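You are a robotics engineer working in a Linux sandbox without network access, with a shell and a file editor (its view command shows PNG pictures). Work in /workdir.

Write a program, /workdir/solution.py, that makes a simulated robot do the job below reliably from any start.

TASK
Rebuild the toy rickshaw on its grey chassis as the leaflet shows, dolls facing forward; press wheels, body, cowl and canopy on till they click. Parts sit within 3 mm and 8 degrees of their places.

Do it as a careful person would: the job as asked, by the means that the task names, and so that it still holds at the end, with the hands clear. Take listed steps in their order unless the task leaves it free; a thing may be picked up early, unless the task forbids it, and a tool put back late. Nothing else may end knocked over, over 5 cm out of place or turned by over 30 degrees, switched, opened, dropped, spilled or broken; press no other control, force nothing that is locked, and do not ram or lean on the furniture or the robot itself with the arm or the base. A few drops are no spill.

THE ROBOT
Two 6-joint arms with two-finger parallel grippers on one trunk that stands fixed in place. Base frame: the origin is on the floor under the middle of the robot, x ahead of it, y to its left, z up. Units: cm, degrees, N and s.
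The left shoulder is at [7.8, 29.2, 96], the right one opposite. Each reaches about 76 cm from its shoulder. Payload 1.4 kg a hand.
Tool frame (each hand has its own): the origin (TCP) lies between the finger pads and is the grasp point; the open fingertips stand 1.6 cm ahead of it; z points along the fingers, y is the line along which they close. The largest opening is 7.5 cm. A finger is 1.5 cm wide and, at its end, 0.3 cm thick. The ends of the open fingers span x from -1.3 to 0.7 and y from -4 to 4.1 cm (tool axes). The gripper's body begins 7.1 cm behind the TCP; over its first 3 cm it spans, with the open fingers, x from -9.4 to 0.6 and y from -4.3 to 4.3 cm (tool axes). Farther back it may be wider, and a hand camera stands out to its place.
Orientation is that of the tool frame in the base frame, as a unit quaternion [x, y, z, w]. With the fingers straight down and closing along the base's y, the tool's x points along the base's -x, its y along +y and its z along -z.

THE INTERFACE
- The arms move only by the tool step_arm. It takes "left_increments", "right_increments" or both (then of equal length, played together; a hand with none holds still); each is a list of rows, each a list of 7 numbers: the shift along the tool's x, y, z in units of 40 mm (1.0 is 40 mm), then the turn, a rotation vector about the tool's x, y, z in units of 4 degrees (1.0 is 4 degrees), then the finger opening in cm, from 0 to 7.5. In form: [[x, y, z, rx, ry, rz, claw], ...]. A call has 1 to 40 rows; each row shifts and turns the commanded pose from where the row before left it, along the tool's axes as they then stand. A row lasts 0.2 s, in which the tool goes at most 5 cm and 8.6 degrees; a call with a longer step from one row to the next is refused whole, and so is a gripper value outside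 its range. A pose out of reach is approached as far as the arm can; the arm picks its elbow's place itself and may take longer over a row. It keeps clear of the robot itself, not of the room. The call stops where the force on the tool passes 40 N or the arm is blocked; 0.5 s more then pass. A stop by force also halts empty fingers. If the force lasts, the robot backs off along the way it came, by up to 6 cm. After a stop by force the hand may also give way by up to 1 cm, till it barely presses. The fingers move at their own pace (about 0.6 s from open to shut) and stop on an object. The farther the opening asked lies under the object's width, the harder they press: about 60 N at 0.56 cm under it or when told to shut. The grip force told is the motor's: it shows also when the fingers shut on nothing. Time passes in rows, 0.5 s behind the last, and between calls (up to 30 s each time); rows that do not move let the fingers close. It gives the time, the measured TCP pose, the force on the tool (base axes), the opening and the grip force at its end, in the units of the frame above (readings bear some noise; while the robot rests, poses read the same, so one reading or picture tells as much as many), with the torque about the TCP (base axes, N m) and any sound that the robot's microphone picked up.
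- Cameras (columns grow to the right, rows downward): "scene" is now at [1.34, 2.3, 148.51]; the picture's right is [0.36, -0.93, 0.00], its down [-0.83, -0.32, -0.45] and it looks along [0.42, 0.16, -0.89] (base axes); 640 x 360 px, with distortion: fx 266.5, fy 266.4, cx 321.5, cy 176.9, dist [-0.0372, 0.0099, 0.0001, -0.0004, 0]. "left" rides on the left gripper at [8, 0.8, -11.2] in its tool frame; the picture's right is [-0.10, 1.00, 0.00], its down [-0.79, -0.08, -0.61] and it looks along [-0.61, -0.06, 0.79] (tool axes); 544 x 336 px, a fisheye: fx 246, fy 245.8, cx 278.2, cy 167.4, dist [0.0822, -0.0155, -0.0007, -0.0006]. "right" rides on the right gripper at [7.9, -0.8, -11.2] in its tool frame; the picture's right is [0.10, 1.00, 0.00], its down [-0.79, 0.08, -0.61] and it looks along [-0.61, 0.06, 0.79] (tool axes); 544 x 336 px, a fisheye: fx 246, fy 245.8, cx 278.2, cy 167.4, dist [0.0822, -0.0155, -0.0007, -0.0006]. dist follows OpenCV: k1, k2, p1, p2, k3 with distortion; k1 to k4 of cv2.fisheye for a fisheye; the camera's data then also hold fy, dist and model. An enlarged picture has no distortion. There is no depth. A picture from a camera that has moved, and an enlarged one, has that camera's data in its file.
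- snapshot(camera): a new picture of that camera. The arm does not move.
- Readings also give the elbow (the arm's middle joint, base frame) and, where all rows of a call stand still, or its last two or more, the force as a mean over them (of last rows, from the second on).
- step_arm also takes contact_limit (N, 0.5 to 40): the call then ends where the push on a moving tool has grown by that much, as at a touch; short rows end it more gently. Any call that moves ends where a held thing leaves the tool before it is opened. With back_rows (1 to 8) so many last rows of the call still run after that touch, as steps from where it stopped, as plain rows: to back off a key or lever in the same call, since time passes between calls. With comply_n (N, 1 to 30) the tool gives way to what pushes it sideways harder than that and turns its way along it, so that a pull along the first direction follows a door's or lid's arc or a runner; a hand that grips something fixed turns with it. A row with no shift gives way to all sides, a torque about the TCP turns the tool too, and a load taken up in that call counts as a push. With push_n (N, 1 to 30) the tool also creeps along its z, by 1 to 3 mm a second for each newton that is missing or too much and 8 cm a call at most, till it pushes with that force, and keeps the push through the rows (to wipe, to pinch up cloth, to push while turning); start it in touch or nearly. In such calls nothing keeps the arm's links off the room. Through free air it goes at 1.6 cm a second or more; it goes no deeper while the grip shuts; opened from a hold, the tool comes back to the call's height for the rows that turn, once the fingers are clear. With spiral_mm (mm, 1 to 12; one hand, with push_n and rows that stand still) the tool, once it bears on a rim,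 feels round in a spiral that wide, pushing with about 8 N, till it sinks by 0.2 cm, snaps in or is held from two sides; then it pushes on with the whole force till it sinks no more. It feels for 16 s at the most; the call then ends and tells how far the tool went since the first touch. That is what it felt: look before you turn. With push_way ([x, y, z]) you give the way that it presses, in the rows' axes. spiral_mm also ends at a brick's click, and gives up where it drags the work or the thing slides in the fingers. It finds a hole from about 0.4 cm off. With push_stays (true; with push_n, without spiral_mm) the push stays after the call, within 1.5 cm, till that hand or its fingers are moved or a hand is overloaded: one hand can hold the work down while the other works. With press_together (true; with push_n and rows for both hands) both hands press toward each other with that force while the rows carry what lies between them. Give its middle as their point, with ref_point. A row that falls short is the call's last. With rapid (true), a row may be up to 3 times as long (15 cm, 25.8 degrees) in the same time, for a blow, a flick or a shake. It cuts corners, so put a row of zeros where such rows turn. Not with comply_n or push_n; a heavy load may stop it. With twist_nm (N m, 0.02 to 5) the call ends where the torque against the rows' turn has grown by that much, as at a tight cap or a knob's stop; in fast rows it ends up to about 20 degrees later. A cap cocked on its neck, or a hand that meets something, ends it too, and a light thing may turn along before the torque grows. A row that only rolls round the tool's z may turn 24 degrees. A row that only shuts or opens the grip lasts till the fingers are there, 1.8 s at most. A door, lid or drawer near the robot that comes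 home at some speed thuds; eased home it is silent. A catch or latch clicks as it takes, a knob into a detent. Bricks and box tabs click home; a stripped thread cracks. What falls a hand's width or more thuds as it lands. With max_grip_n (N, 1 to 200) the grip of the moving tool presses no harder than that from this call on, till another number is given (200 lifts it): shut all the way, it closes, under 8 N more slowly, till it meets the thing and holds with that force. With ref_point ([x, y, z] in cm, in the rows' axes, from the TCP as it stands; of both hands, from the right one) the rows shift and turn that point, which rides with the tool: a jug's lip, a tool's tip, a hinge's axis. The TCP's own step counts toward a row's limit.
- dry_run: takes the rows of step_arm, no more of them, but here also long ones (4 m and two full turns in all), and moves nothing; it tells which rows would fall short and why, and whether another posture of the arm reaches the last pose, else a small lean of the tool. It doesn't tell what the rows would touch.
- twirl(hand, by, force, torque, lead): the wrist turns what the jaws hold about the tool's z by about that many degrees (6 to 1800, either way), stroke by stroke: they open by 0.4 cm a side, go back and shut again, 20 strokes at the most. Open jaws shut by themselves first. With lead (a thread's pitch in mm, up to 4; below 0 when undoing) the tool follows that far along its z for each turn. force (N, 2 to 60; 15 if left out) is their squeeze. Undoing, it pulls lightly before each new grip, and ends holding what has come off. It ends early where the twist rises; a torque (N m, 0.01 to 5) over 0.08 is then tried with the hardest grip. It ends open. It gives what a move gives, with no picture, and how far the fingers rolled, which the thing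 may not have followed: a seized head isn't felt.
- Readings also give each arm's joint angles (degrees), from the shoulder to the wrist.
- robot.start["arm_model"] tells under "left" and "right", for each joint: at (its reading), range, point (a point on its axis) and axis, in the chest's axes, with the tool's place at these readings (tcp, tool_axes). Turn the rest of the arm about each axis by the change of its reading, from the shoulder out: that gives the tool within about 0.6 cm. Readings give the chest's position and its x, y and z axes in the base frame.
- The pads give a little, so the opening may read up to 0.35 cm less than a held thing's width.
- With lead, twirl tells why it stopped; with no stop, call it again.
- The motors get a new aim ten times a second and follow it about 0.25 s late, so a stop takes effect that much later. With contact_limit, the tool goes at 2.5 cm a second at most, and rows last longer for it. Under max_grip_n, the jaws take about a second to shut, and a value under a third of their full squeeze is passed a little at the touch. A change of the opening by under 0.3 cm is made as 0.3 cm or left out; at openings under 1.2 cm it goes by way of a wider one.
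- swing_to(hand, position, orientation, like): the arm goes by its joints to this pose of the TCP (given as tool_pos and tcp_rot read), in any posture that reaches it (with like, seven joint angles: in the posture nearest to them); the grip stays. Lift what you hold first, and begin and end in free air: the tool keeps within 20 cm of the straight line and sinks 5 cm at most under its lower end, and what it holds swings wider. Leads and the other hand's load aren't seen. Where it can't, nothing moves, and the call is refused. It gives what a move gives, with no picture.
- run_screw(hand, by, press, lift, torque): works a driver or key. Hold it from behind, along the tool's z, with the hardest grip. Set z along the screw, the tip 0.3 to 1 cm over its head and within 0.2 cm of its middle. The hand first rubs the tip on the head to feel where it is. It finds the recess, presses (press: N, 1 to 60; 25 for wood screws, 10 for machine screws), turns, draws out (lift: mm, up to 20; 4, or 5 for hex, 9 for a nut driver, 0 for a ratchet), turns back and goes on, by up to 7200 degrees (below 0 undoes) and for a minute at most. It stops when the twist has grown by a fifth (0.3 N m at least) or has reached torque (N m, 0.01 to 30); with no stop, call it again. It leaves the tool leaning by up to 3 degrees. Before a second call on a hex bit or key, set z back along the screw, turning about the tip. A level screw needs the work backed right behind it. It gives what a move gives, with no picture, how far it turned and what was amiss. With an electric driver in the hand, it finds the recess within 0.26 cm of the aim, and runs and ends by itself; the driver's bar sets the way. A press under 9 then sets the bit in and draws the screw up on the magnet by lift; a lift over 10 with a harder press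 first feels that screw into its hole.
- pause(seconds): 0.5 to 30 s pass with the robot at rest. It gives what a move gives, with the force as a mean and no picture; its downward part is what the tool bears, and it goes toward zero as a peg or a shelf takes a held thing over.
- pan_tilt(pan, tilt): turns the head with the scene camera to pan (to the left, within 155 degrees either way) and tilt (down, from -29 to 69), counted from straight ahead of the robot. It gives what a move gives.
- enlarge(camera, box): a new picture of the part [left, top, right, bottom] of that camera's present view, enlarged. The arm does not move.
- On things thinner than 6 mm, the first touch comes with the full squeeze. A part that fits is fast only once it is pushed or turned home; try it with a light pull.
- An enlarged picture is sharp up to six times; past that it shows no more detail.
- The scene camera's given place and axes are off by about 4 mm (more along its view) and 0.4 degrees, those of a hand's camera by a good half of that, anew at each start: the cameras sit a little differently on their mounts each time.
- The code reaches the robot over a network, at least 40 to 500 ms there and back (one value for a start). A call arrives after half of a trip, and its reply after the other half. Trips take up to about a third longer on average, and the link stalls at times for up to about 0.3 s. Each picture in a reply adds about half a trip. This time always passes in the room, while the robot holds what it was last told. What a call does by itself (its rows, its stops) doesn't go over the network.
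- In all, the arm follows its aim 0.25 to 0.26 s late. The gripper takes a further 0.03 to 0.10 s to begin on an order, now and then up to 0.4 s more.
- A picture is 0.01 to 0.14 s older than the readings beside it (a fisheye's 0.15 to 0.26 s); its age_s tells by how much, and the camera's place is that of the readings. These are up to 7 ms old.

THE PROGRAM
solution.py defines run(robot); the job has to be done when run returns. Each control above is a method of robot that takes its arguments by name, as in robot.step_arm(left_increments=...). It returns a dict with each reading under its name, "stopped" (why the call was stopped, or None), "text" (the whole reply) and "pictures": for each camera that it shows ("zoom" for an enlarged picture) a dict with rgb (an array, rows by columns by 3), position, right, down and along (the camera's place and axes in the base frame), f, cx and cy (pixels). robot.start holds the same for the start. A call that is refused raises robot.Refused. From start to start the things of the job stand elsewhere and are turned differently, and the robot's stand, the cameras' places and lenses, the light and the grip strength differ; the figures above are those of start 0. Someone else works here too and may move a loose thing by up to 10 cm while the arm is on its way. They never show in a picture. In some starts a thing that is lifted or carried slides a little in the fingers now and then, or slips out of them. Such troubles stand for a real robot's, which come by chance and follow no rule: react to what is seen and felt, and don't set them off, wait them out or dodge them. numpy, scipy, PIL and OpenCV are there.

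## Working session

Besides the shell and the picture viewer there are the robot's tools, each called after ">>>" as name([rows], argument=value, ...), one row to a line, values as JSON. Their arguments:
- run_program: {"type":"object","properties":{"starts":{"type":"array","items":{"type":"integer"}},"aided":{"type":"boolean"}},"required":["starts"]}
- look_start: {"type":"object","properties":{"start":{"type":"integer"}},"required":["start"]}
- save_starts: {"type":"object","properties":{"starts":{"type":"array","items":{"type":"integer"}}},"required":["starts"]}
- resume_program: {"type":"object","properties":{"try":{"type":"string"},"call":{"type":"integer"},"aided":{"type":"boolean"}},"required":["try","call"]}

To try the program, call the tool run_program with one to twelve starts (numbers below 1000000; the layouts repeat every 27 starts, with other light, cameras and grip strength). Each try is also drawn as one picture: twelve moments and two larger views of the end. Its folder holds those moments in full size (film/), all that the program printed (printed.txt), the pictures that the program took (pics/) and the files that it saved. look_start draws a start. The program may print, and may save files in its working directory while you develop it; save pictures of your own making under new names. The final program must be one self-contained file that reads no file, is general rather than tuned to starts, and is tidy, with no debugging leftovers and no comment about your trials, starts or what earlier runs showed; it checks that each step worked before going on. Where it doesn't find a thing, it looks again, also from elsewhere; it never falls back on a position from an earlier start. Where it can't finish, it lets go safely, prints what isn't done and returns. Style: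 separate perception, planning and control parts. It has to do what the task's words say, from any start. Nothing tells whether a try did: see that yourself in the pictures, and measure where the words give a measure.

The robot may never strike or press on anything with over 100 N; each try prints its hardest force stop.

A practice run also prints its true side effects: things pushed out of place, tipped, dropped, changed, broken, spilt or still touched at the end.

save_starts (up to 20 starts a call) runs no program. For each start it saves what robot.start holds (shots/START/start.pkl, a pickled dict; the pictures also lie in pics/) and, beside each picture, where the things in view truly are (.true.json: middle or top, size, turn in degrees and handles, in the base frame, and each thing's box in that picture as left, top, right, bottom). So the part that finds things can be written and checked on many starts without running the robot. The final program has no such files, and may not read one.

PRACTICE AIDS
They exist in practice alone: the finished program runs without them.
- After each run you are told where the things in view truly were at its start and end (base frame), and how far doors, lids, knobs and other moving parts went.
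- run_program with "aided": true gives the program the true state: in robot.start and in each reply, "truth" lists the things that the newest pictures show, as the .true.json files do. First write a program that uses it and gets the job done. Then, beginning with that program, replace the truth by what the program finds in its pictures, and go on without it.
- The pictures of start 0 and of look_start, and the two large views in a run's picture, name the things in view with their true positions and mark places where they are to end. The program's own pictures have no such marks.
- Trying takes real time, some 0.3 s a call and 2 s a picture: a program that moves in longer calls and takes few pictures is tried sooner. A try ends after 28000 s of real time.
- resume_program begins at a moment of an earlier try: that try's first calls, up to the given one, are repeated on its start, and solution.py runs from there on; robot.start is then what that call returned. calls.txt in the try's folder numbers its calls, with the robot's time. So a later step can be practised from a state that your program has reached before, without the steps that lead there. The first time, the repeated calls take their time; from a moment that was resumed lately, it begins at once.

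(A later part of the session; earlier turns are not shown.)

>>> run_program(starts=[9,10,11,12,13,14,15,16], aided=true)

```text
start 9: the program ran to its end; ended at 20 s after 18 calls; force stops 0; side effects: none; picture: runs/033_start9/film.png
truly, at the start (base frame, cm): rickshaw chassis middle [50.5, 13.5, 75.0], turned 5.0 degrees; rear bench middle [53.2, 35.1, 76.4], turned -102.0 degrees; passenger doll middle [51.5, 27.3, 76.4], turned -102.0 degrees; driver seat middle [43.2, -8.4, 76.0], turned -91.0 degrees; driver doll middle [42.2, -17.6, 76.4], turned 46.0 degrees; handlebar middle [40.0, -33.0, 75.7], turned 109.0 degrees; toy suitcase middle [44.3, -26.9, 75.2], turned -46.0 degrees; rickshaw wheel middle [45.9, 48.5, 74.9], turned -102.0 degrees; rickshaw wheel middle [44.4, 41.7, 74.9], turned -102.0 degrees; rickshaw wheel middle [42.9, 34.8, 74.9], turned -102.0 degrees; rickshaw wheel middle [41.4, 28.0, 74.9], turned -102.0 degrees; rear body middle [55.3, 44.5, 76.0], turned -102.0 degrees; front cowl middle [53.4, -9.9, 75.7], turned -91.0 degrees; rickshaw canopy middle [53.6, -35.3, 77.5], turned -107.0 degrees; white parts tray middle [48.2, -19.7, 74.8], turned -91.0 degrees; cream parts tray middle [49.3, 37.0, 74.7], turned -102.0 degrees
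truly, at the end (base frame, cm): rickshaw chassis middle [50.5, 13.5, 75.0], turned 5.0 degrees; rear bench middle [53.2, 35.1, 76.4], turned -102.0 degrees; passenger doll middle [51.5, 27.3, 76.4], turned -102.0 degrees; driver seat middle [43.2, -8.4, 76.0], turned -91.0 degrees; driver doll middle [42.2, -17.6, 76.4], turned 46.0 degrees; handlebar middle [40.0, -33.0, 75.7], turned 109.0 degrees; toy suitcase middle [44.3, -26.9, 75.2], turned -46.0 degrees; rickshaw wheel middle [45.9, 48.5, 74.9], turned -102.0 degrees; rickshaw wheel middle [44.4, 41.7, 74.9], turned -102.0 degrees; rickshaw wheel middle [42.9, 34.8, 74.9], turned -102.0 degrees; rickshaw wheel middle [41.4, 28.0, 74.9], turned -102.0 degrees; rear body middle [55.3, 44.5, 76.0], turned -102.0 degrees; front cowl middle [53.4, -9.9, 75.7], turned -91.0 degrees; rickshaw canopy middle [53.6, -35.3, 77.5], turned -107.0 degrees; white parts tray middle [48.2, -19.7, 74.8], turned -91.0 degrees; cream parts tray middle [49.3, 37.0, 74.7], turned -102.0 degrees

start 10: the program ran to its end; ended at 28 s after 18 calls; force stops 0; side effects: none; picture: runs/033_start10/film.png
truly, at the start (base frame, cm): rickshaw chassis middle [55.3, 7.3, 75.0], turned -76.0 degrees; rear bench middle [53.2, 33.4, 76.4], turned -89.0 degrees; passenger doll middle [53.4, 25.4, 76.4], turned -89.0 degrees; driver seat middle [41.5, -12.1, 76.0], turned -85.0 degrees; driver doll middle [46.7, -19.8, 76.4], turned -64.0 degrees; handlebar middle [37.7, -25.2, 75.7], turned -130.0 degrees; toy suitcase middle [47.2, -25.7, 75.2], turned -63.0 degrees; rickshaw wheel middle [43.0, 44.7, 74.9], turned -89.0 degrees; rickshaw wheel middle [43.1, 37.7, 74.9], turned -89.0 degrees; rickshaw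 wheel middle [43.2, 30.7, 74.9], turned -89.0 degrees; rickshaw wheel middle [43.4, 23.7, 74.9], turned -89.0 degrees; rear body middle [53.0, 43.1, 76.0], turned -89.0 degrees; front cowl middle [51.8, -12.5, 75.7], turned -85.0 degrees; rickshaw canopy middle [56.5, -38.2, 77.5], turned -75.0 degrees; cream parts tray middle [49.0, 34.3, 74.7], turned -89.0 degrees; white parts tray middle [47.7, -22.8, 74.8], turned -85.0 degrees
truly, at the end (base frame, cm): rickshaw chassis middle [55.3, 7.3, 75.0], turned -76.0 degrees; rear bench middle [53.2, 33.4, 76.4], turned -89.0 degrees; passenger doll middle [53.4, 25.4, 76.4], turned -89.0 degrees; driver seat middle [41.5, -12.1, 76.0], turned -85.0 degrees; driver doll middle [46.7, -19.8, 76.4], turned -64.0 degrees; handlebar middle [37.7, -25.2, 75.7], turned -130.0 degrees; toy suitcase middle [47.2, -25.7, 75.2], turned -63.0 degrees; rickshaw wheel middle [43.0, 44.7, 74.9], turned -89.0 degrees; rickshaw wheel middle [43.1, 37.7, 74.9], turned -89.0 degrees; rickshaw wheel middle [43.2, 30.7, 74.9], turned -89.0 degrees; rickshaw wheel middle [43.4, 23.7, 74.9], turned -89.0 degrees; rear body middle [53.0, 43.1, 76.0], turned -89.0 degrees; front cowl middle [51.8, -12.5, 75.7], turned -85.0 degrees; rickshaw canopy middle [56.5, -38.2, 77.5], turned -75.0 degrees; cream parts tray middle [49.0, 34.3, 74.7], turned -89.0 degrees; white parts tray middle [47.7, -22.8, 74.8], turned -85.0 degrees

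start 11: the program ran to its end; ended at 26 s after 18 calls; force stops 0; side effects: none; picture: runs/033_start11/film.png
truly, at the start (base frame, cm): rickshaw chassis middle [48.7, 5.6, 75.0], turned -26.0 degrees; rear bench middle [50.5, 34.2, 76.4], turned -81.0 degrees; passenger doll middle [51.7, 26.3, 76.4], turned -81.0 degrees; driver seat middle [37.2, -8.7, 76.0], turned -93.0 degrees; driver doll middle [33.5, -24.5, 76.4], turned -76.0 degrees; handlebar middle [57.1, -30.1, 75.3], turned 20.0 degrees; toy suitcase middle [37.1, -31.6, 75.2], turned -151.0 degrees; rickshaw wheel middle [38.8, 44.1, 74.9], turned -81.0 degrees; rickshaw wheel middle [39.9, 37.2, 74.9], turned -81.0 degrees; rickshaw wheel middle [41.0, 30.2, 74.9], turned -81.0 degrees; rickshaw wheel middle [42.1, 23.3, 74.9], turned -81.0 degrees; rear body middle [49.0, 43.8, 76.0], turned -81.0 degrees; front cowl middle [47.4, -10.5, 75.7], turned -93.0 degrees; rickshaw canopy middle [46.5, -26.1, 77.6], turned -93.0 degrees; white parts tray middle [41.8, -20.1, 74.8], turned -93.0 degrees; cream parts tray middle [46.2, 34.6, 74.7], turned -81.0 degrees
truly, at the end (base frame, cm): rickshaw chassis middle [48.7, 5.6, 75.0], turned -26.0 degrees; rear bench middle [50.5, 34.2, 76.4], turned -81.0 degrees; passenger doll middle [51.7, 26.3, 76.4], turned -81.0 degrees; driver seat middle [37.2, -8.7, 76.0], turned -93.0 degrees; driver doll middle [33.5, -24.5, 76.4], turned -76.0 degrees; handlebar middle [57.1, -30.1, 75.3], turned 20.0 degrees; toy suitcase middle [37.1, -31.6, 75.2], turned -151.0 degrees; rickshaw wheel middle [38.8, 44.1, 74.9], turned -81.0 degrees; rickshaw wheel middle [39.9, 37.2, 74.9], turned -81.0 degrees; rickshaw wheel middle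 [41.0, 30.2, 74.9], turned -81.0 degrees; rickshaw wheel middle [42.1, 23.3, 74.9], turned -81.0 degrees; rear body middle [49.0, 43.8, 76.0], turned -81.0 degrees; front cowl middle [47.4, -10.5, 75.7], turned -93.0 degrees; rickshaw canopy middle [46.5, -26.1, 77.6], turned -93.0 degrees; cream parts tray middle [46.2, 34.6, 74.7], turned -81.0 degrees; white parts tray middle [41.8, -20.1, 74.8], turned -93.0 degrees

start 12: the program ran to its end; ended at 26 s after 18 calls; force stops 0; side effects: none; picture: runs/033_start12/film.png
truly, at the start (base frame, cm): rickshaw chassis middle [52.8, 9.1, 75.0], turned 92.0 degrees; rear bench middle [54.8, 38.5, 76.4], turned -95.0 degrees; passenger doll middle [54.0, 30.5, 76.4], turned -95.0 degrees; driver seat middle [42.7, -5.4, 76.0], turned -90.0 degrees; driver doll middle [46.2, -15.3, 76.4], turned 38.0 degrees; handlebar middle [56.7, -12.0, 75.7], turned 94.0 degrees; toy suitcase middle [39.5, -30.0, 75.2], turned -178.0 degrees; rickshaw wheel middle [45.8, 50.8, 74.9], turned -95.0 degrees; rickshaw wheel middle [45.2, 43.8, 74.9], turned -95.0 degrees; rickshaw wheel middle [44.6, 36.9, 74.9], turned -95.0 degrees; rickshaw wheel middle [44.0, 29.9, 74.9], turned -95.0 degrees; rear body middle [55.6, 48.0, 76.0], turned -95.0 degrees; front cowl middle [52.9, -6.7, 75.7], turned -90.0 degrees; rickshaw canopy middle [51.5, -31.8, 77.5], turned -125.0 degrees; white parts tray middle [47.9, -16.5, 74.8], turned -90.0 degrees; cream parts tray middle [50.7, 39.8, 74.7], turned -95.0 degrees
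truly, at the end (base frame, cm): rickshaw chassis middle [52.8, 9.1, 75.0], turned 92.0 degrees; rear bench middle [54.8, 38.5, 76.4], turned -95.0 degrees; passenger doll middle [54.0, 30.5, 76.4], turned -95.0 degrees; driver seat middle [42.7, -5.4, 76.0], turned -90.0 degrees; driver doll middle [46.2, -15.3, 76.4], turned 38.0 degrees; handlebar middle [56.7, -12.0, 75.7], turned 94.0 degrees; toy suitcase middle [39.5, -30.0, 75.2], turned -178.0 degrees; rickshaw wheel middle [45.8, 50.8, 74.9], turned -95.0 degrees; rickshaw wheel middle [45.2, 43.8, 74.9], turned -95.0 degrees; rickshaw wheel middle [44.6, 36.9, 74.9], turned -95.0 degrees; rickshaw wheel middle [44.0, 29.9, 74.9], turned -95.0 degrees; rear body middle [55.6, 48.0, 76.0], turned -95.0 degrees; front cowl middle [52.9, -6.7, 75.7], turned -90.0 degrees; rickshaw canopy middle [51.5, -31.8, 77.5], turned -125.0 degrees; white parts tray middle [47.9, -16.5, 74.8], turned -90.0 degrees; cream parts tray middle [50.7, 39.8, 74.7], turned -95.0 degrees

start 13: the program ran to its end; ended at 23 s after 18 calls; force stops 0; side effects: none; picture: runs/033_start13/film.png
truly, at the start (base frame, cm): rickshaw chassis middle [42.0, 6.2, 75.0], turned -96.0 degrees; rear bench middle [53.5, 32.8, 76.4], turned -87.0 degrees; passenger doll middle [53.9, 24.8, 76.4], turned -87.0 degrees; driver seat middle [41.9, -10.2, 76.0], turned -89.0 degrees; driver doll middle [59.8, -21.1, 76.0], turned 38.0 degrees; handlebar middle [44.9, -16.3, 75.7], turned 158.0 degrees; toy suitcase middle [42.1, -31.4, 75.2], turned -89.0 degrees; rickshaw wheel middle [43.0, 43.8, 74.9], turned -87.0 degrees; rickshaw wheel middle [43.3, 36.8, 74.9], turned -87.0 degrees; rickshaw wheel middle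 [43.6, 29.8, 74.9], turned -87.0 degrees; rickshaw wheel middle [43.9, 22.8, 74.9], turned -87.0 degrees; rear body middle [53.1, 42.4, 76.0], turned -87.0 degrees; front cowl middle [52.2, -11.4, 75.7], turned -89.0 degrees; rickshaw canopy middle [53.2, -30.0, 77.5], turned 4.0 degrees; white parts tray middle [47.2, -21.3, 74.8], turned -89.0 degrees; cream parts tray middle [49.3, 33.6, 74.7], turned -87.0 degrees
truly, at the end (base frame, cm): rickshaw chassis middle [42.0, 6.2, 75.0], turned -96.0 degrees; rear bench middle [53.5, 32.8, 76.4], turned -87.0 degrees; passenger doll middle [53.9, 24.8, 76.4], turned -87.0 degrees; driver seat middle [41.9, -10.2, 76.0], turned -89.0 degrees; driver doll middle [59.8, -21.1, 76.0], turned 38.0 degrees; handlebar middle [44.9, -16.3, 75.7], turned 158.0 degrees; toy suitcase middle [42.1, -31.4, 75.2], turned -89.0 degrees; rickshaw wheel middle [43.0, 43.8, 74.9], turned -87.0 degrees; rickshaw wheel middle [43.3, 36.8, 74.9], turned -87.0 degrees; rickshaw wheel middle [43.6, 29.8, 74.9], turned -87.0 degrees; rickshaw wheel middle [43.9, 22.8, 74.9], turned -87.0 degrees; rear body middle [53.1, 42.4, 76.0], turned -87.0 degrees; front cowl middle [52.2, -11.4, 75.7], turned -89.0 degrees; rickshaw canopy middle [53.2, -30.0, 77.5], turned 4.0 degrees; cream parts tray middle [49.3, 33.6, 74.7], turned -87.0 degrees; white parts tray middle [47.2, -21.3, 74.8], turned -89.0 degrees

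start 14: the program ran to its end; ended at 21 s after 18 calls; force stops 0; side effects: none; picture: runs/033_start14/film.png
truly, at the start (base frame, cm): rickshaw chassis middle [40.7, 1.8, 75.0], turned -96.0 degrees; rear bench middle [55.6, 31.2, 76.4], turned -85.0 degrees; passenger doll middle [56.3, 23.3, 76.4], turned -85.0 degrees; driver seat middle [44.2, -16.7, 76.0], turned -99.0 degrees; driver doll middle [46.0, -31.8, 76.4], turned -9.0 degrees; handlebar middle [57.0, -28.6, 74.9], turned 101.0 degrees; toy suitcase middle [44.0, -36.2, 75.2], turned -156.0 degrees; rickshaw wheel middle [44.6, 41.8, 74.9], turned -85.0 degrees; rickshaw wheel middle [45.2, 34.8, 74.9], turned -85.0 degrees; rickshaw wheel middle [45.8, 27.8, 74.9], turned -85.0 degrees; rickshaw wheel middle [46.5, 20.8, 74.9], turned -85.0 degrees; rear body middle [54.7, 40.8, 76.0], turned -85.0 degrees; front cowl middle [54.1, -19.5, 75.7], turned -99.0 degrees; rickshaw canopy middle [51.7, -34.9, 77.6], turned -99.0 degrees; white parts tray middle [47.7, -28.5, 74.8], turned -99.0 degrees; cream parts tray middle [51.3, 31.8, 74.7], turned -85.0 degrees
truly, at the end (base frame, cm): rickshaw chassis middle [40.7, 1.8, 75.0], turned -96.0 degrees; rear bench middle [55.6, 31.2, 76.4], turned -85.0 degrees; passenger doll middle [56.3, 23.3, 76.4], turned -85.0 degrees; driver seat middle [44.2, -16.7, 76.0], turned -99.0 degrees; driver doll middle [46.0, -31.8, 76.4], turned -9.0 degrees; handlebar middle [57.0, -28.6, 74.9], turned 101.0 degrees; toy suitcase middle [44.0, -36.2, 75.2], turned -156.0 degrees; rickshaw wheel middle [44.6, 41.8, 74.9], turned -85.0 degrees; rickshaw wheel middle [45.2, 34.8, 74.9], turned -85.0 degrees; rickshaw wheel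 middle [45.8, 27.8, 74.9], turned -85.0 degrees; rickshaw wheel middle [46.5, 20.8, 74.9], turned -85.0 degrees; rear body middle [54.7, 40.8, 76.0], turned -85.0 degrees; front cowl middle [54.1, -19.5, 75.7], turned -99.0 degrees; rickshaw canopy middle [51.7, -34.9, 77.6], turned -99.0 degrees; cream parts tray middle [51.3, 31.8, 74.7], turned -85.0 degrees; white parts tray middle [47.7, -28.5, 74.8], turned -99.0 degrees

start 15: the program ran to its end; ended at 31 s after 18 calls; force stops 0; side effects: none; picture: runs/033_start15/film.png
truly, at the start (base frame, cm): rickshaw chassis middle [49.6, 18.3, 75.0], turned -14.0 degrees; rear bench middle [60.6, 44.4, 76.4], turned -81.0 degrees; passenger doll middle [61.8, 36.5, 76.4], turned -81.0 degrees; driver seat middle [47.6, -3.0, 76.0], turned -92.0 degrees; driver doll middle [60.6, -10.5, 76.4], turned 57.0 degrees; handlebar middle [44.9, -20.7, 75.7], turned -61.0 degrees; toy suitcase middle [50.4, -21.5, 75.2], turned -119.0 degrees; rickshaw wheel middle [49.0, 54.2, 74.9], turned -81.0 degrees; rickshaw wheel middle [50.1, 47.3, 74.9], turned -81.0 degrees; rickshaw wheel middle [51.1, 40.4, 74.9], turned -81.0 degrees; rickshaw wheel middle [52.2, 33.5, 74.9], turned -81.0 degrees; rear body middle [59.2, 53.9, 76.0], turned -81.0 degrees; front cowl middle [57.7, -4.6, 75.7], turned -92.0 degrees; rickshaw canopy middle [57.1, -20.4, 77.6], turned 88.0 degrees; cream parts tray middle [56.3, 44.7, 74.7], turned -81.0 degrees; white parts tray middle [52.5, -14.3, 74.8], turned -92.0 degrees
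truly, at the end (base frame, cm): rickshaw chassis middle [49.6, 18.3, 75.0], turned -14.0 degrees; rear bench middle [60.6, 44.4, 76.4], turned -81.0 degrees; passenger doll middle [61.8, 36.5, 76.4], turned -81.0 degrees; driver seat middle [47.6, -3.0, 76.0], turned -92.0 degrees; driver doll middle [60.6, -10.5, 76.4], turned 57.0 degrees; handlebar middle [44.9, -20.7, 75.7], turned -61.0 degrees; toy suitcase middle [50.4, -21.5, 75.2], turned -119.0 degrees; rickshaw wheel middle [49.0, 54.2, 74.9], turned -81.0 degrees; rickshaw wheel middle [50.1, 47.3, 74.9], turned -81.0 degrees; rickshaw wheel middle [51.1, 40.4, 74.9], turned -81.0 degrees; rickshaw wheel middle [52.2, 33.5, 74.9], turned -81.0 degrees; rear body middle [59.2, 53.9, 76.0], turned -81.0 degrees; front cowl middle [57.7, -4.6, 75.7], turned -92.0 degrees; rickshaw canopy middle [57.1, -20.4, 77.6], turned 88.0 degrees; white parts tray middle [52.5, -14.3, 74.8], turned -92.0 degrees; cream parts tray middle [56.3, 44.7, 74.7], turned -81.0 degrees

start 16: the program ran to its end; ended at 22 s after 18 calls; force stops 0; side effects: none; picture: runs/033_start16/film.png
truly, at the start (base frame, cm): rickshaw chassis middle [47.8, 7.0, 75.0], turned 69.0 degrees; rear bench middle [48.2, 32.5, 76.4], turned -98.0 degrees; passenger doll middle [47.2, 24.6, 76.4], turned -98.0 degrees; driver seat middle [37.6, -8.1, 76.0], turned -88.0 degrees; driver doll middle [36.4, -18.6, 76.4], turned 73.0 degrees; toy suitcase middle [42.3, -32.3, 75.2], turned -161.0 degrees; rickshaw wheel middle [39.8, 45.2, 74.9], turned -98.0 degrees; rickshaw wheel middle [38.9, 38.3, 74.9], turned -98.0 degrees; rickshaw wheel middle [38.0, 31.4, 74.9], turned -98.0 degrees; rickshaw wheel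 middle [37.0, 24.4, 74.9], turned -98.0 degrees; rear body middle [49.5, 42.1, 76.0], turned -98.0 degrees; front cowl middle [47.8, -9.0, 75.7], turned -88.0 degrees; rickshaw canopy middle [48.3, -24.6, 77.6], turned -88.0 degrees; white parts tray middle [43.1, -19.0, 74.8], turned -88.0 degrees; rickshaw leaflet middle [67.4, -16.4, 87.3], turned -86.0 degrees; cream parts tray middle [44.2, 34.1, 74.7], turned -98.0 degrees
truly, at the end (base frame, cm): rickshaw chassis middle [47.8, 7.0, 75.0], turned 69.0 degrees; rear bench middle [48.2, 32.5, 76.4], turned -98.0 degrees; passenger doll middle [47.2, 24.6, 76.4], turned -98.0 degrees; driver seat middle [37.6, -8.1, 76.0], turned -88.0 degrees; driver doll middle [36.4, -18.6, 76.4], turned 73.0 degrees; handlebar middle [53.6, -29.4, 75.7], turned 3.0 degrees; toy suitcase middle [42.3, -32.3, 75.2], turned -161.0 degrees; rickshaw wheel middle [39.8, 45.2, 74.9], turned -98.0 degrees; rickshaw wheel middle [38.9, 38.3, 74.9], turned -98.0 degrees; rickshaw wheel middle [38.0, 31.4, 74.9], turned -98.0 degrees; rickshaw wheel middle [37.0, 24.4, 74.9], turned -98.0 degrees; rear body middle [49.5, 42.1, 76.0], turned -98.0 degrees; front cowl middle [47.8, -9.0, 75.7], turned -88.0 degrees; rickshaw canopy middle [48.3, -24.6, 77.6], turned -88.0 degrees; cream parts tray middle [44.2, 34.1, 74.7], turned -98.0 degrees; white parts tray middle [43.1, -19.0, 74.8], turned -88.0 degrees
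```

```bash
cd /workdir && cat src/rig.py src/job.py exp/harness.py
```

```text
import itertools
import numpy as np
from geo import *
from kin import *
from belief import *
from parts import *
from plan import moved


class Trouble(Exception):
    """A step did not go as it should."""


class Thing(Frame):
    """Something with a shape that lies on the table, sits on another thing or is in a hand."""

    def __init__(self, rig, name, shape):
        super().__init__(rig.belief, None, np.eye(4), 0, 0)
        self.rig, self.name, self.shape = rig, name, shape
        self.found, self.failures = False, []
        rig.things.append(self)

    @property
    def middle(self):
        return apply(self.pose, self.shape.middle)

    @property
    def holder(self):
        """The hand that carries it, if any."""
        if isinstance(self.parent, Thing):
            return self.parent.holder
        return next((hand for hand in self.rig.hands if hand.tool is self.parent), None)

    @property
    def members(self):
        """The thing and all that sits on it."""
        return [self, *(m for thing in self.rig.things if thing.parent is self and thing.found for m in thing.members)]

    def upright_frame(self):
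        """A frame at its middle with the room's axes, in its own frame."""
        return inv(self.pose) @ pose(self.middle)

    def play(self, cm, degrees):
        """The covariance of a slide by about so much, between the pads or on what it stands on."""
        if isinstance(self.parent, Wrist):
            return spread((cm, cm / 5, cm), (degrees / 4, degrees, degrees / 4), inv(self.local))
        return spread((cm, cm, cm / 4), (degrees / 4, degrees / 4, degrees), self.upright_frame())

    def free_spin(self):
        """The turn of a round thing about its axis that lines its x-z plane up with how it lies or is held."""
        if not self.shape.round or not (self.holder or abs(self.pose[2, 2]) < 0.7):
            return np.eye(4)
        return turn("z", heading(self.local[1]) - 90 if self.holder else heading(self.pose[2]))

    def misses(self, hand, grasps):
        """What it costs that grasps like these have failed before."""
        return sum((4.0 * (who is hand) * ((angle_between(grasps, failed) < 20) & (norm((grasps - failed)[:, :3, 3]) < 1.2))
                    for who, failed in self.failures), np.zeros(len(grasps)))


class Hand:
    """One arm with its gripper and camera. Poses given to it are true poses, as far as the belief knows them."""

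    def __init__(self, rig, side):
        self.rig, self.side, start = rig, side, rig.reply
        self.chain, self.lens = Chain(start, side), Picture(start["pictures"][side])
        self.tool = Wrist(rig.belief, self.chain, *self.reading())
        self.mount = inv(self.tool.read) @ self.lens.pose
        self.camera = Frame(rig.belief, self.tool, self.mount, 0.25, 0.3)
        self.aim, self.claw, self.gripped = self.tool.read, min(7.5, self.width), 0.0
        self.tool.shape = gripper(round(self.width, 2))

    def reading(self):
        reply = self.rig.reply
        read = pose(reply[self.side + "_tool_pos"], Rotation.from_quat(reply[self.side + "_tcp_rot"]).as_matrix())
        return read, np.array(reply[self.side + "_joint angles"])[JOINTS]

    @property
    def width(self):
        return self.rig.reply[self.side + "_width"]

    @property
    def force(self):
        return np.array(self.rig.reply[self.side + "_contact_force"])

    @property
    def joints(self):
        """The true joint angles."""
        return self.tool.true_joints

    @property
    def load(self):
        return next((thing for thing in self.rig.things if thing.parent is self.tool), None)

    def load_spheres(self):
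        if self.load is None:
            return None
        return np.vstack([moved(inv(self.tool.pose) @ member.pose, member.shape.skin) for member in self.load.members])

    def solve(self, goal):
        """The true joint angles of a pose, and how far the motors are from their ends there."""
        joints = self.chain.inverse(goal)
        return joints, self.chain.leeway(joints - np.degrees(self.tool.errors[:6]))

    def steps(self, poses, cm=4.0, degrees=8.0):
        """Steps that lead through poses by no more than so much each."""
        way = [self.tool.read, *map(self.tool.as_read, poses)]
        marks = np.cumsum([0] + [max(norm((b - a)[:3, 3]) / cm, angle_between(a, b) / degrees, 1e-6)
                                 for a, b in zip(way, way[1:])])
        stops = np.interp(np.linspace(0, marks[-1], int(np.ceil(marks[-1])) + 1), marks, np.arange(len(way)))
        legs = np.minimum(stops.astype(int), len(way) - 2)
        way = [blend(way[leg], way[leg + 1], stop - leg) for leg, stop in zip(legs, stops)]
        return [pose_twist(inv(a) @ b) for a, b in zip(way, way[1:])]

    def steps_to_aim(self, aim, cm=1.0):
        """Steps that bring the commanded pose to `aim`, wherever the tool is."""
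        count = int(max(norm((aim - self.aim)[:3, 3]) / cm, angle_between(aim, self.aim) / 6)) + 1
        way = [blend(self.aim, aim, s) for s in np.linspace(0, 1, count + 1)]
        return [pose_twist(inv(a) @ b) for a, b in zip(way, way[1:])]

    def move(self, *poses, cm=4.0, degrees=8.0, still=0, **options):
        return self.rig.drive({self: self.steps(poses, cm, degrees)}, still, **options)

    def miss(self, goal):
        return apart(goal, self.tool.pose)

    def creep(self, goal, within, tries=4):
        """Moves up to a pose till the readings say that the tool is there; tells whether nothing was in the way."""
        free = self.force
        for _ in range(tries):
            if self.miss(goal) < within:
                break
            slack = inv(self.tool.read) @ self.aim
            stopped = self.move(goal, cm=1, degrees=4, still=2, contact_limit=8)
            if stopped or abs(self.force - free)[2] > 3.2 or norm(self.force - free) > 7:
                self.rig.drive({self: self.steps_to_aim(self.tool.read @ slack)})
                return False
        return self.miss(goal) < 0.3

    def grip(self, width):
        self.claw = min(width, 7.5)
        self.rig.drive({self: []}, 1)

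    def rest(self):
        """Waits till the arm is still; stretched out, it swings on after a move."""
        for _ in range(5):
            before = self.tool.read
            self.rig.call("pause", seconds=0.5)
            if apart(before, self.tool.read) < 0.05:
                break

    def picture(self, point=None, radius=None):
        """A picture taken at rest: the whole view, or what lies within `radius` of a point, enlarged."""
        if self.joints[2] < 48:
            self.rest()
        if point is None:
            return Picture(self.rig.call("snapshot", camera=self.side)["pictures"][self.side])
        local = apply(inv(self.camera.pose), point)
        half = np.clip(1.05 * self.lens.focal[0] * np.arctan(radius / norm(local)), 45, 167)
        middle = np.clip(self.lens.pixels(local), half, self.lens.size - half)
        box = [int(v) for v in (*(middle - half), *(middle + half))]
        return Picture(self.rig.call("enlarge", camera=self.side, box=box)["pictures"]["zoom"])


class Rig:
    """The robot, and what is believed about it and the things."""

    def __init__(self, robot):
        self.robot, self.reply, self.belief, self.things = robot, robot.start, Belief(), []
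        self.hands = [Hand(self, side) for side in ("left", "right")]
        self.table = Frame(self.belief, None, shift(z=USUAL_TABLE_HEIGHT), (0, 0, 1.5), 0)
        self.site, self.clicks, self.disturbed, self.fences = None, 0, False, [(UNSEEN, self.table.pose)]

    def other(self, hand):
        return self.hands[hand is self.hands[0]]

    @property
    def level(self):
        return self.table.pose[2, 3]

    @property
    def scenery(self):
        return [*(thing for thing in self.things if thing.found), *(hand.tool for hand in self.hands)]

    def call(self, control, ways=(), **arguments):
        """Uses a control and takes in its readings; `ways` are the hands with the poses that they are to pass."""
        try:
            reply = getattr(self.robot, control)(**arguments)
        except self.robot.Refused as refusal:
            raise Trouble(f"{control} was refused: {refusal}")
        self.reply = {**self.reply, **reply, "stopped": reply.get("stopped") or "out of reach" in reply["text"]}
        self.clicks += any(sound in str(reply.get("heard")) for sound in ("snap", "click"))
        for hand in self.hands if "left_tool_pos" in reply else ():
            hand.tool.moved_to(*hand.reading(), () if self.reply["stopped"] else dict(ways).get(hand, ()))
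            hand.tool.shape = gripper(round(hand.width, 2))
        return self.reply

    def drive(self, moves, still=0, **options):
        """Plays the steps of one hand or of both together, then some still rows. Tells why it stopped, if it did."""
        count, stopped = max(map(len, moves.values())) + still, None
        moves = {hand: np.vstack([*steps, np.zeros((count - len(steps), 6))]) for hand, steps in moves.items()}
        for start in range(0, count, 40):
            rows, shifts = {}, {}
            for hand, steps in moves.items():
                steps = steps[start:start + 40]
                rows[hand.side + "_increments"] = [[*row, float(hand.claw)] for row in (steps / ROW_UNITS).tolist()]
                shifts[hand] = np.array(list(itertools.accumulate(map(twist_pose, steps), np.matmul)))
            ways = [(hand, hand.tool.read @ shifts[hand]) for hand in moves]
            stopped = self.call("step_arm", ways, **rows, **options)["stopped"]
            for hand in moves:
                hand.aim = hand.tool.read if stopped else hand.aim @ shifts[hand][-1]
            self._mind_loads(moves, stopped)
            if stopped:
                break
        return stopped

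    def _mind_loads(self, moving, stopped):
        """Notes what has slipped out of a hand."""
        for hand in self.hands:
            thing = hand.load
            left = hand in moving and len(moving) == 1 and "left the tool" in str(stopped)
            if thing and hand.claw == 0 and (left or hand.width < max(hand.gripped - 0.9, hand.gripped / 2)):
                thing.attach(self.table)
                thing.found = False
                raise Trouble(f"the {thing.name} slipped out of the {hand.side} hand")


USUAL_TABLE_HEIGHT = 74.0
ROW_UNITS = np.repeat([4, np.radians(4)], 3)
from collections import Counter
import numpy as np
from geo import *
from scout import *

DECK = 1.2
BODY_AT, COWL_AT, CANOPY_AT = shift(3.52, 0, DECK), shift(12.01, 0, DECK), shift(6.33, 0, DECK + 2.7)
WHEELS_AT = [shift(x, side * y, 0.7) @ turn("x", -90 * side) for x, y in ((2.82, 2.56), (14.73, 0.42)) for side in (1, -1)]
BODY_VIA, CANOPY_VIA = (np.array([shift(x, y, z) @ turn("x", roll) for x, y, z, roll in way]) for way in (
    [(0, 0.3, 1.5, 0), (0, 0.3, 1.25, 7), (0, -0.15, 1.25, 7), (0, -0.3, 0.98, 0)],
    [(-0.25, -0.22, 0.85, 0), (-0.25, -0.22, 0.53, 6), (-0.25, 0.15, 0.53, 6), (-0.25, 0.3, 0.27, 0), (0.12, 0.3, 0.27, 0)]))
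MOUNTS = dict(  # for each part in the leaflet's order, what makes up its Seat
    body=("chassis", BODY_AT, (1.35, 0.8), True, 0, BODY_VIA),
    cowl=("chassis", COWL_AT, (0.8,), True),
    seat=("chassis", shift(8.89, 0, DECK), (0.73,), False),
    bench=("chassis", BODY_AT @ shift(-1.24, 0, 0.9), (2.3, 0.6), False, 0.2),
    handlebar=("chassis", COWL_AT @ shift(-0.9, 0, 2.68), (0.98,), False),
    driver=("seat", shift(z=1.99), (0.8,), False, 0.25),
    passenger=("bench", shift(z=1.3), (0.8,), False, 0.3),
    canopy=("chassis", CANOPY_AT, (2.3, 0.65, 0.12), True, -0.25, CANOPY_VIA),
    suitcase=("chassis", CANOPY_AT @ shift(-1.75, 0, 5.61), (0.8,), False))
SPINNERS = "handlebar", "driver", "passenger"
PARTS = dict(chassis=CHASSIS, body=BODY, cowl=COWL, seat=SEAT, bench=BENCH, handlebar=HANDLEBAR, driver=DRIVER,
             passenger=PASSENGER, canopy=CANOPY, suitcase=SUITCASE)


class Job:
    """Builds the rickshaw in the leaflet's order."""

    def __init__(self, robot):
        self.rig = rig = Rig(robot)
        self.eyes = Eyes(rig)
        self.worker = Worker(rig, self.eyes)
        self.parts = {name: Thing(rig, name, shape) for name, shape in PARTS.items()}
        self.wheels = [Thing(rig, "wheel", WHEEL) for _ in WHEELS_AT]
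        self.chassis = self.parts["chassis"]
        self.scout = Scout(rig, self.eyes, self.worker)
        self.stationed = False

    def steps_left(self):
        """What is still to do, in its order: a label, a method and its arguments."""
        rig, mounted = self.rig, sum(wheel not in self.rig.things for wheel in self.wheels)
        return [*[("look around", self.look_around)] * (rig.site is None),
                *((f"mount wheel {n + 1}", self.mount_wheel, at) for n, at in enumerate(WHEELS_AT) if n >= mounted),
                *[("stand the chassis on its wheels", self.station)] * (not self.is_standing()),
                *((f"mount the {name}", self.mount, name) for name in MOUNTS if not self.is_mounted(name))]

    def is_standing(self):
        return self.stationed and not self.chassis.holder and self.chassis.pose[2, 2] > 0.95

    def seat_of(self, name):
        carrier, *rest = MOUNTS[name]
        return Seat(self.parts[carrier], *rest)

    def is_mounted(self, name):
        return self.parts[name] not in self.rig.things or self.seat_of(name).holds(self.parts[name])

    def run(self):
        tries = Counter()
        while self.steps_left() and tries[self.steps_left()[0][0]] < 7:
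            label = self.steps_left()[0][0]
            tries[label] += 1
            self.attempt(label)
        self.finish()

    def attempt(self, label):
        try:
            for thing in self.rig.things:
                if not thing.found and self.rig.site is not None:
                    self.scout.find(thing)
            for _, action, *arguments in self.steps_left()[:1]:
                action(*arguments)
        except Trouble as trouble:
            print(f"Trying to {label}: {trouble}")

    def finish(self):
        """Puts down what is still held, takes the hands away and tells how things stand."""
        left = [label for label, *_ in self.steps_left()]
        for hand in self.rig.hands:
            try:
                if hand.load:
                    self.worker.set_aside(hand.load)
                self.worker.go(hand, self.worker.parking(hand))
            except Trouble as trouble:
                print(f"Clearing the {hand.side} hand: {trouble}")
        print("Not done: " + ", ".join(left) if left else "The rickshaw is built.")

    def look_around(self):
        for hand in self.rig.hands:
            self.eyes.know_fingers(hand)
        self.scout.survey()
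        self.choose_site()

    def choose_site(self):
        """Ranks the places for the vehicle, also by how many parts can be brought there without a new grasp."""
        places, costs = sites(self.rig, self.chassis)
        if not len(places):
< truncated lines 327-331 >
...5, 0, 1.05) @ local @ turn("z", np.arange(0, 360, 360 / thing.shape.alike))[:, None]
                costs = costs + carrying_costs(self.rig, thing, seats).min(0)
        order = np.argsort(costs)[:60]
        self.rig.site = places[order[0]]
        return places[order], costs[order]

    def station(self):
        """Stands the vehicle on its wheels where both hands reach it."""
        places, costs = self.choose_site()
        rest = min((rest for rest, _ in self.chassis.shape.rests), key=lambda rest: -rest[2, 2])
        if not self.worker.lay(self.chassis, [(places @ rest, 2 * (costs - costs[0]))]):
            raise Trouble("the chassis can't be stood on its wheels")
        self.rig.site, self.stationed = pose(self.chassis.middle * [1, 1, 0] + self.rig.level * UP), True

    def merge(self, thing, seat):
        """A part that has clicked on is from now on a piece of the chassis."""
        self.chassis.shape = self.chassis.shape.joined(thing.shape, seat.local)
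        self.rig.things.remove(thing)

    def mount_wheel(self, local):
        rig, worker, chassis = self.rig, self.worker, self.chassis
        seat = Seat(chassis, local, (0.8,), True, 0.4 * (abs(local[1, 3]) < 1))
        loose = [wheel for wheel in self.wheels if wheel in rig.things]
        wheel = min(loose, key=lambda wheel: (not wheel.holder, not wheel.found, norm(wheel.middle - rig.site[:3, 3])))
        presser = rig.other(chassis.holder) if chassis.holder else rig.hands[
            distances_out(rig, np.array([wheel.middle for wheel in loose])).sum(1).argmin()]
        holder = rig.other(presser)
        for _ in range(3):
            worker.fetch(chassis, lambda hand, grasps: holding_costs(grasps, local) + (0 if hand is holder else np.inf))
            worker.fetch(wheel, lambda hand, grasps: pressing_costs(grasps) + (0 if hand is presser else np.inf))
            if chassis.holder:
                break
        else:
            raise Trouble("the chassis and a wheel can't be held at once")
        options = []
        for spin in turn("z", np.arange(0, 360, 30) - heading(inv(wheel.local)[:3, 1])):
            holding, pressing = inv(local @ spin) @ inv(chassis.local), inv(wheel.local)
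            gap = gap_between(hand_spheres(pressing, presser.width + 0.8), hand_spheres(holding, holder.width))
            found = gap > 0.4 and meeting(rig, (holder, holding, holder.width), (presser, shift(z=1) @ pressing, presser.width), 45, 4)
            if found:
                options.append((found[0] + penalty(gap, 1.2, 0.4) + 3 * (local @ spin @ pressing)[0, 1] ** 2, spin, found[1] @ holding))
        if not options:
            wheel.failures.append((presser, inv(wheel.local)))
            worker.set_aside(wheel)
            raise Trouble("the hands can't meet")
        _, spin, holding = min(options, key=lambda option: option[0])
        seat = seat._replace(local=local @ spin)
        worker.go(holder, holding, still=3)
        worker.may_have_slid(chassis)
        worker.check_hold(chassis)
        worker.insert(wheel, seat)
        self.merge(wheel, seat)

    def mount(self, name):
        rig, worker, thing, seat = self.rig, self.worker, self.parts[name], self.seat_of(name)
        seats, depths = [seat._replace(local=seat.local @ turn("z", spin)) for spin in (0, 180)[:thing.shape.alike]], seat.depths
        hand = worker.fetch(thing, lambda hand, grasps: np.min([mounting_costs(hand, thing, grasps, seat) for seat in seats], 0))
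        held = present_grasp(thing)
        seat = min(seats, key=lambda seat: mounting_costs(hand, thing, held, seat)[0])
        worker.go(hand, seat.above(depths[0] + 2.5) @ held.pose[0], still=1)
        tools = seat.pose @ pose(np.outer([0, depths[0] + 1.6], UP)) @ held.pose[0]
        point, watcher = apply(seat.pose, 0.8 * UP), rig.other(hand)
        own = unit((point - apply(tools[0], hand.camera.local[:3, 3])) * [1, 1, 0])
        points = apply(seat.above(depths[-1]), thing.shape.corners[::1 + len(thing.shape.corners) // 16])
        screens = [(hand.tool.shape, shift(z=depths[-1]) @ tools[0]), *((part.shape, part.pose) for part in self.chassis.members)]
        worker.view(watcher, point, lambda sights: 5 * ((sights @ own) ** 2 + sights[:, 2] ** 2) + 6 * hidden(points, sights, screens),
                    keep_off=np.vstack(arm_spheres(hand, tools, hand.solve(tools)[0], hand.width + SPARE, hand.load_spheres())))
        if not any(self.eyes.measure(who, self.chassis.members, self.chassis.middle, 10)[0] for who in (watcher, hand)):
            self.chassis.found = False
            raise Trouble("the chassis is not where it was")
        worker.insert(thing, seat)
        if seat.clicks:
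            self.merge(thing, seat)
        else:
            self.check_seat(thing, seat, [hand, watcher])

    def check_seat(self, thing, seat, hands):
        """Sees how a part sits that has just been let go, and whether the other loose ones have kept their places."""
        others = [part for part in self.chassis.members if part not in (thing, *self.worker.carriers(seat))]
        thing.loosen(spread(0.1, 2, pose(thing.shape.middle)))
        for part in others:
            part.loosen(spread(0.02, (0.5, 0.5, 7 if part.name in SPINNERS else 1)))
        thing.found = any(self.worker.look_at_seat(hands, thing, seat, others))
        if not seat.holds(thing):
            raise Trouble(f"the {thing.name} does not sit right")
        self.rig.belief.tell(seat.carrier, thing, seat.local, (0.04, 0.04, 0.02), (0.7, 0.7, 60))


def holding_costs(grasps, wheel_at):
    """How well grasps of the chassis suit the pressing on of a wheel."""
    tools, costs = grasps.pose, np.full(len(grasps.pose), np.inf)
    fit = np.flatnonzero((np.abs(tools[:, 2, 2]) > 0.8) & (np.abs(tools[:, 1, 1]) > 0.95))
    spheres = hand_spheres(tools[fit], grasps.width[fit])
    gaps = np.min([WHEEL.gap(wheel_at @ shift(z=height), spheres) for height in (0, 1, 2, 3)], 0)
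    axle = apply(inv(tools[fit]), wheel_at[:3, 3])
    costs[fit] = penalty(gaps, 0.8, 0.25) + 2 * penalty(-norm(axle - UP), -2, -4.5) + 2 * (axle[:, 0] < 0) + 12 * (1 - np.abs(tools[fit, 2, 2]))
    return costs


def pressing_costs(grasps):
    """How well grasps of a wheel suit pressing it on: from the spokes' side, with the fingers short of its back."""
    clear = lowest(hand_spheres(grasps.pose, grasps.width)) > 0.02
    return np.where(clear & (lean(grasps.pose) < 50), (lean(grasps.pose) / 22) ** 2, np.inf)


def carrying_costs(rig, thing, seats):
    """What it costs, beyond the cheapest grasp, to bring a thing straight from where it lies to each seat."""
    grasps, totals, least = grasps_of(thing.shape), [], np.inf
    for hand in rig.hands:
        costs = visit_costs(hand, thing.shape, grasps, thing.pose[None])[0] + grasps.cost
        best = np.argsort(costs)[:40]
        tools = seats[..., None, :, :] @ grasps.pose[best]
        totals.append((costs[best] + reach_cost(hand, tools, shift(z=3) @ tools, tools @ shift(z=-3.5))).min(-1))
        least = min(least, costs.min())
    return np.minimum(np.min(totals, 0) - least, Ways.PUT) if np.isfinite(least) else np.zeros(seats.shape[:-2])


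def mounting_costs(hand, thing, grasps, seat):
    """How well grasps suit bringing a part down on its seat."""
    tools = seat.pose @ grasps.pose
    costs = reach_cost(hand, tools, shift(z=seat.depths[0] + 1.6) @ tools, tools @ shift(z=-3.5))
    costs = np.where(lean(tools) < 80, costs + (lean(tools) / (25 if seat.clicks else 45)) ** 2, np.inf)
    return Room(hand, [thing], alone=True).crowding(costs, tools, grasps.width)
"""dev only: logging, checkpoints and truth-based stand-ins around the job"""
import sys,pickle,os,time,re,traceback
os.environ['OMP_NUM_THREADS']='1'; os.environ['OPENBLAS_NUM_THREADS']='1'
sys.path.insert(0,'/workdir/src'); sys.path.insert(0,'/workdir/exp')
import job as J, eyes as E, steps as S, rig as R
from job import *
from fake import inform,layout,NAMES,true_pose
np.set_printoptions(precision=2,suppress=True,linewidth=200)
F={}; NOW={'cap':1e9}
def say(*a):
    if 'log' not in F: F['log']=open('log.txt','a')
    print(*a,file=F['log'],flush=True)
def tw(t): x=pose_twist(t); return np.r_[x[:3],np.degrees(x[3:])]
def start_no(): return int(re.search(r'start(\d+)',os.getcwd())[1])
def N(): return NOW['robot'].n
class Enough(BaseException): pass
class Counting:
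    def __init__(s,robot,n=0): s.r=robot; s.start=robot.start; s.n=n; s.Refused=robot.Refused; s.truth=None; NOW['robot']=s
    def __getattr__(s,k):
        if k.startswith('__'): raise AttributeError(k)
        def f(**a):
            if s.n>=NOW['cap']: raise Enough()
            r=getattr(s.r,k)(**a); s.n+=1; s.last=r
            if r.get('pictures'): s.truth=r.get('truth')
            with open('raw.pkl','ab') as g: pickle.dump((s.n,k,a,{x:v for x,v in r.items() if x not in('pictures','truth','arm_model')}),g)
            if 'out of reach' in r.get('text',''): say('   SHORT',s.n,r['text'][r['text'].index('out of reach'):][:200].split('\n')[0])
            if r.get('stopped'): say('   STOP',s.n,r['stopped'][:150])
            if k=='pause': say('   PAUSE',s.n)
            if r.get('heard'): say('   SOUND',s.n,r['heard'])
            return r
        return f
def truth_of(th):
    T=[t for t in NOW['robot'].truth or [] if NAMES.get(t['name'])==th.name]
    return min(T,key=lambda t:norm(t['centre']-th.middle)) if T else None
def name_of(rig,th): return getattr(th,'name',None) or 'tool_'+[h.side for h in rig.hands if h.tool is th][0]
def wrapm(cls,k,before=None,after=None):
    g=getattr(cls,k)
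    def f(self,*a,**kw):
        if before: before(self,*a,**kw)
        r=g(self,*a,**kw)
        if after: after(self,r,*a,**kw)
        return r
    setattr(cls,k,f)
def note(rig,hand,things):
    v=inv(hand.camera.pose)
    d=dict(n=N(),side=hand.side,camera=hand.camera.pose,things=[rig.scenery.index(t) for t in things if t in rig.scenery],placed=[(name_of(rig,t),v@t.pose) for t in rig.scenery],widths={h.side:h.width for h in rig.hands},merged=list(NOW['job'].merged),truth=NOW['robot'].truth,guess=NOW.pop('guess',None))
    with open('views.pkl','ab') as f: pickle.dump(d,f)
def instrument():
    fit0=Eyes.fit
    def fit(self,*a,**k): r=fit0(self,*a,**k); NOW.setdefault('fits',[]).append(r); return r
    Eyes.fit=fit
    take0=Eyes.take_in
    def take_in(self,picture,hand,th,*a,**k):
        NOW['fits']=[]; m=pose(th.shape.middle); before=inv(hand.camera.pose)@th.pose@m
        NOW.setdefault('guess',{})[name_of(self.rig,th)]=(before@inv(m),self.rig.belief.doubt(hand.camera,th))
        r=take0(self,picture,hand,th,*a,**k); fs=NOW['fits']
        say(f'    see {N()} {hand.side[0]} {name_of(self.rig,th)}','' if r else 'hidden' if r is None else 'MISSED','ag',*[f'{f.agreement:.2f}' for f in fs],f'ext {fs[0].extent:.0f} sur {fs[0].surprise:.1f}' if fs else '',tw(inv(before)@inv(hand.camera.pose)@th.pose@m))
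        return r
    Eyes.take_in=take_in
    wrapm(Eyes,'measure',after=lambda s,r,hand,things,*a,**k:note(s.rig,hand,things))
    for k in('take','put','hand_over'):
        wrapm(Worker,k,before=lambda s,th,st,k=k:say(' ',k,N(),th.name,st.hand.side,'w',round(st.width,2),'at',apply(st.grasp,(0,0,1.52)),'z',st.grasp[:3,2],'x',st.grasp[:3,0],'' if st.place is None else st.place[:3,3]))
    wrapm(Hand,'grip',after=lambda h,r,w,**k:say('    grip',N(),h.side,round(w,2),'->',h.width,h.rig.reply[h.side+'_gripper_force'],h.force))
    wrapm(Worker,'view',after=lambda s,r,h,*a,**k:say('    view',N(),h.side,r,h.camera.pose[:3,3]))
    wrapm(Hand,'creep',after=lambda h,r,goal,*a,**k:r or say('    BLOCKED',N(),h.side,tw(inv(goal)@h.tool.pose),h.force))
    def pushing(s,th,seat,*a): NOW['push']=(th,seat,th.holder.force); say('    push',N(),th.name,'off',tw(inv(seat.pose)@th.pose))
    wrapm(Worker,'push_home',before=pushing,after=lambda s,r,th,seat,*a:(NOW.pop('push'),say('    pushed',N(),r)))
    def drove(rig,r,*a,**k):
        if 'push' in NOW:
            th,seat,f0=NOW['push']
            if th.holder: say('      ',N(),tw(inv(seat.pose)@th.pose),'F',(th.holder.force-f0)@seat.pose[:3,:3])
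    wrapm(Rig,'drive',after=drove)
    wrapm(Job,'merge',before=lambda s,th,seat:s.merged.append((th.name,seat.local)))
    def settled(s,th,seat):
        a,b=truth_of(th),truth_of(s.chassis); say('  SEATED',N(),th.name,'seen',tw(inv(seat.pose)@th.pose),'truth',a and (a['centre'],a['yaw'],a['tilt']),b and (b['centre'],b['yaw'],b['tilt']),
          'rel',apply(inv(true_pose(b,CHASSIS)),true_pose(a,th.shape)[:3,3]) if a and b and b['tilt']<3 else '')
    wrapm(Job,'merge',before=settled)
    cs=Job.check_seat
    def check_seat(s,th,seat,*a):
        try: cs(s,th,seat,*a)
        finally: settled(s,th,seat)
    Job.check_seat=check_seat
    def attempt(s,label,*a): save(s,label.replace(' ','_'))
    wrapm(Job,'attempt',before=attempt)
    J.print=lambda *a:say('PRINT',N(),*a)
def save(job,tag):
    r=job.rig.robot; job.rig.robot=None; job.n=r.n; reply=job.rig.reply; job.rig.reply={k:v for k,v in reply.items() if k!='pictures'}
    pickle.dump(job,open(f'state_{r.n}.pkl','wb')); job.rig.robot=r; job.rig.reply=reply; say('CHECKPOINT',tag,'call',r.n,'clock',reply['clock'],'cpu',round(time.process_time()))
def shape_of(name,merged=()):
    sh={**PARTS,'wheel':WHEEL,'white':TRAY,'cream':TRAY,'tray':TRAY,'leaflet':LEAFLET,'block':BLOCK}[name]
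    if name=='chassis':
        for n,local in merged: sh=sh.joined(shape_of(n),local)
    return sh
def restore(robot,path):
    job=pickle.load(open(path,'rb')); job.rig.robot=Counting(robot,job.n); NOW['job']=job
    job.rig.__dict__.setdefault('fences',[])
    for h in job.rig.hands: h.tool.__dict__.setdefault('lag',0.)
    for t in job.rig.things: t.shape=shape_of(t.name,job.merged)
    return job
def cheat():
    def survey(self):
        inform(NOW['job'],layout(start_no()%27))
    def find(self,th):
        rig=self.rig; W=NOW['job'].worker
        for h in sorted(rig.hands,key=lambda h:h.load is not None):
            W.view(h,th.middle*[1,1,0]+rig.level*UP,lambda s:3*(1+s[:,2]),(30,36)); h.picture(); t=truth_of(th)
            if t:
                say('  CHEAT find',t); th.place(rig.table,inv(rig.table.pose)@true_pose(t,PARTS.get(th.name,WHEEL)),spread(.3,4)); th.found=True; return
        raise Trouble('not found')
    Scout.survey,Scout.find=survey,find
def main(robot,aided=True,state=None,cap=900):
    NOW['cap']=cap
    import cv2; cv2.setNumThreads(1)
    instrument()
    if aided: cheat()
    if state: job=restore(robot,state)
    else: job=NOW['job']=Job(Counting(robot)); job.merged=[]
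    try: job.run()
    except Enough: say('PRINT',N(),'ENOUGH')
    except Exception: say(traceback.format_exc()); raise
    say('END',N(),job.rig.reply['clock'],round(time.process_time()))
def raws(run):
    out={}
    with open(run+'/raw.pkl','rb') as f:
        while True:
            try: n,k,a,r=pickle.load(f); out[n]=(k,a,r)
            except EOFError: return out
```

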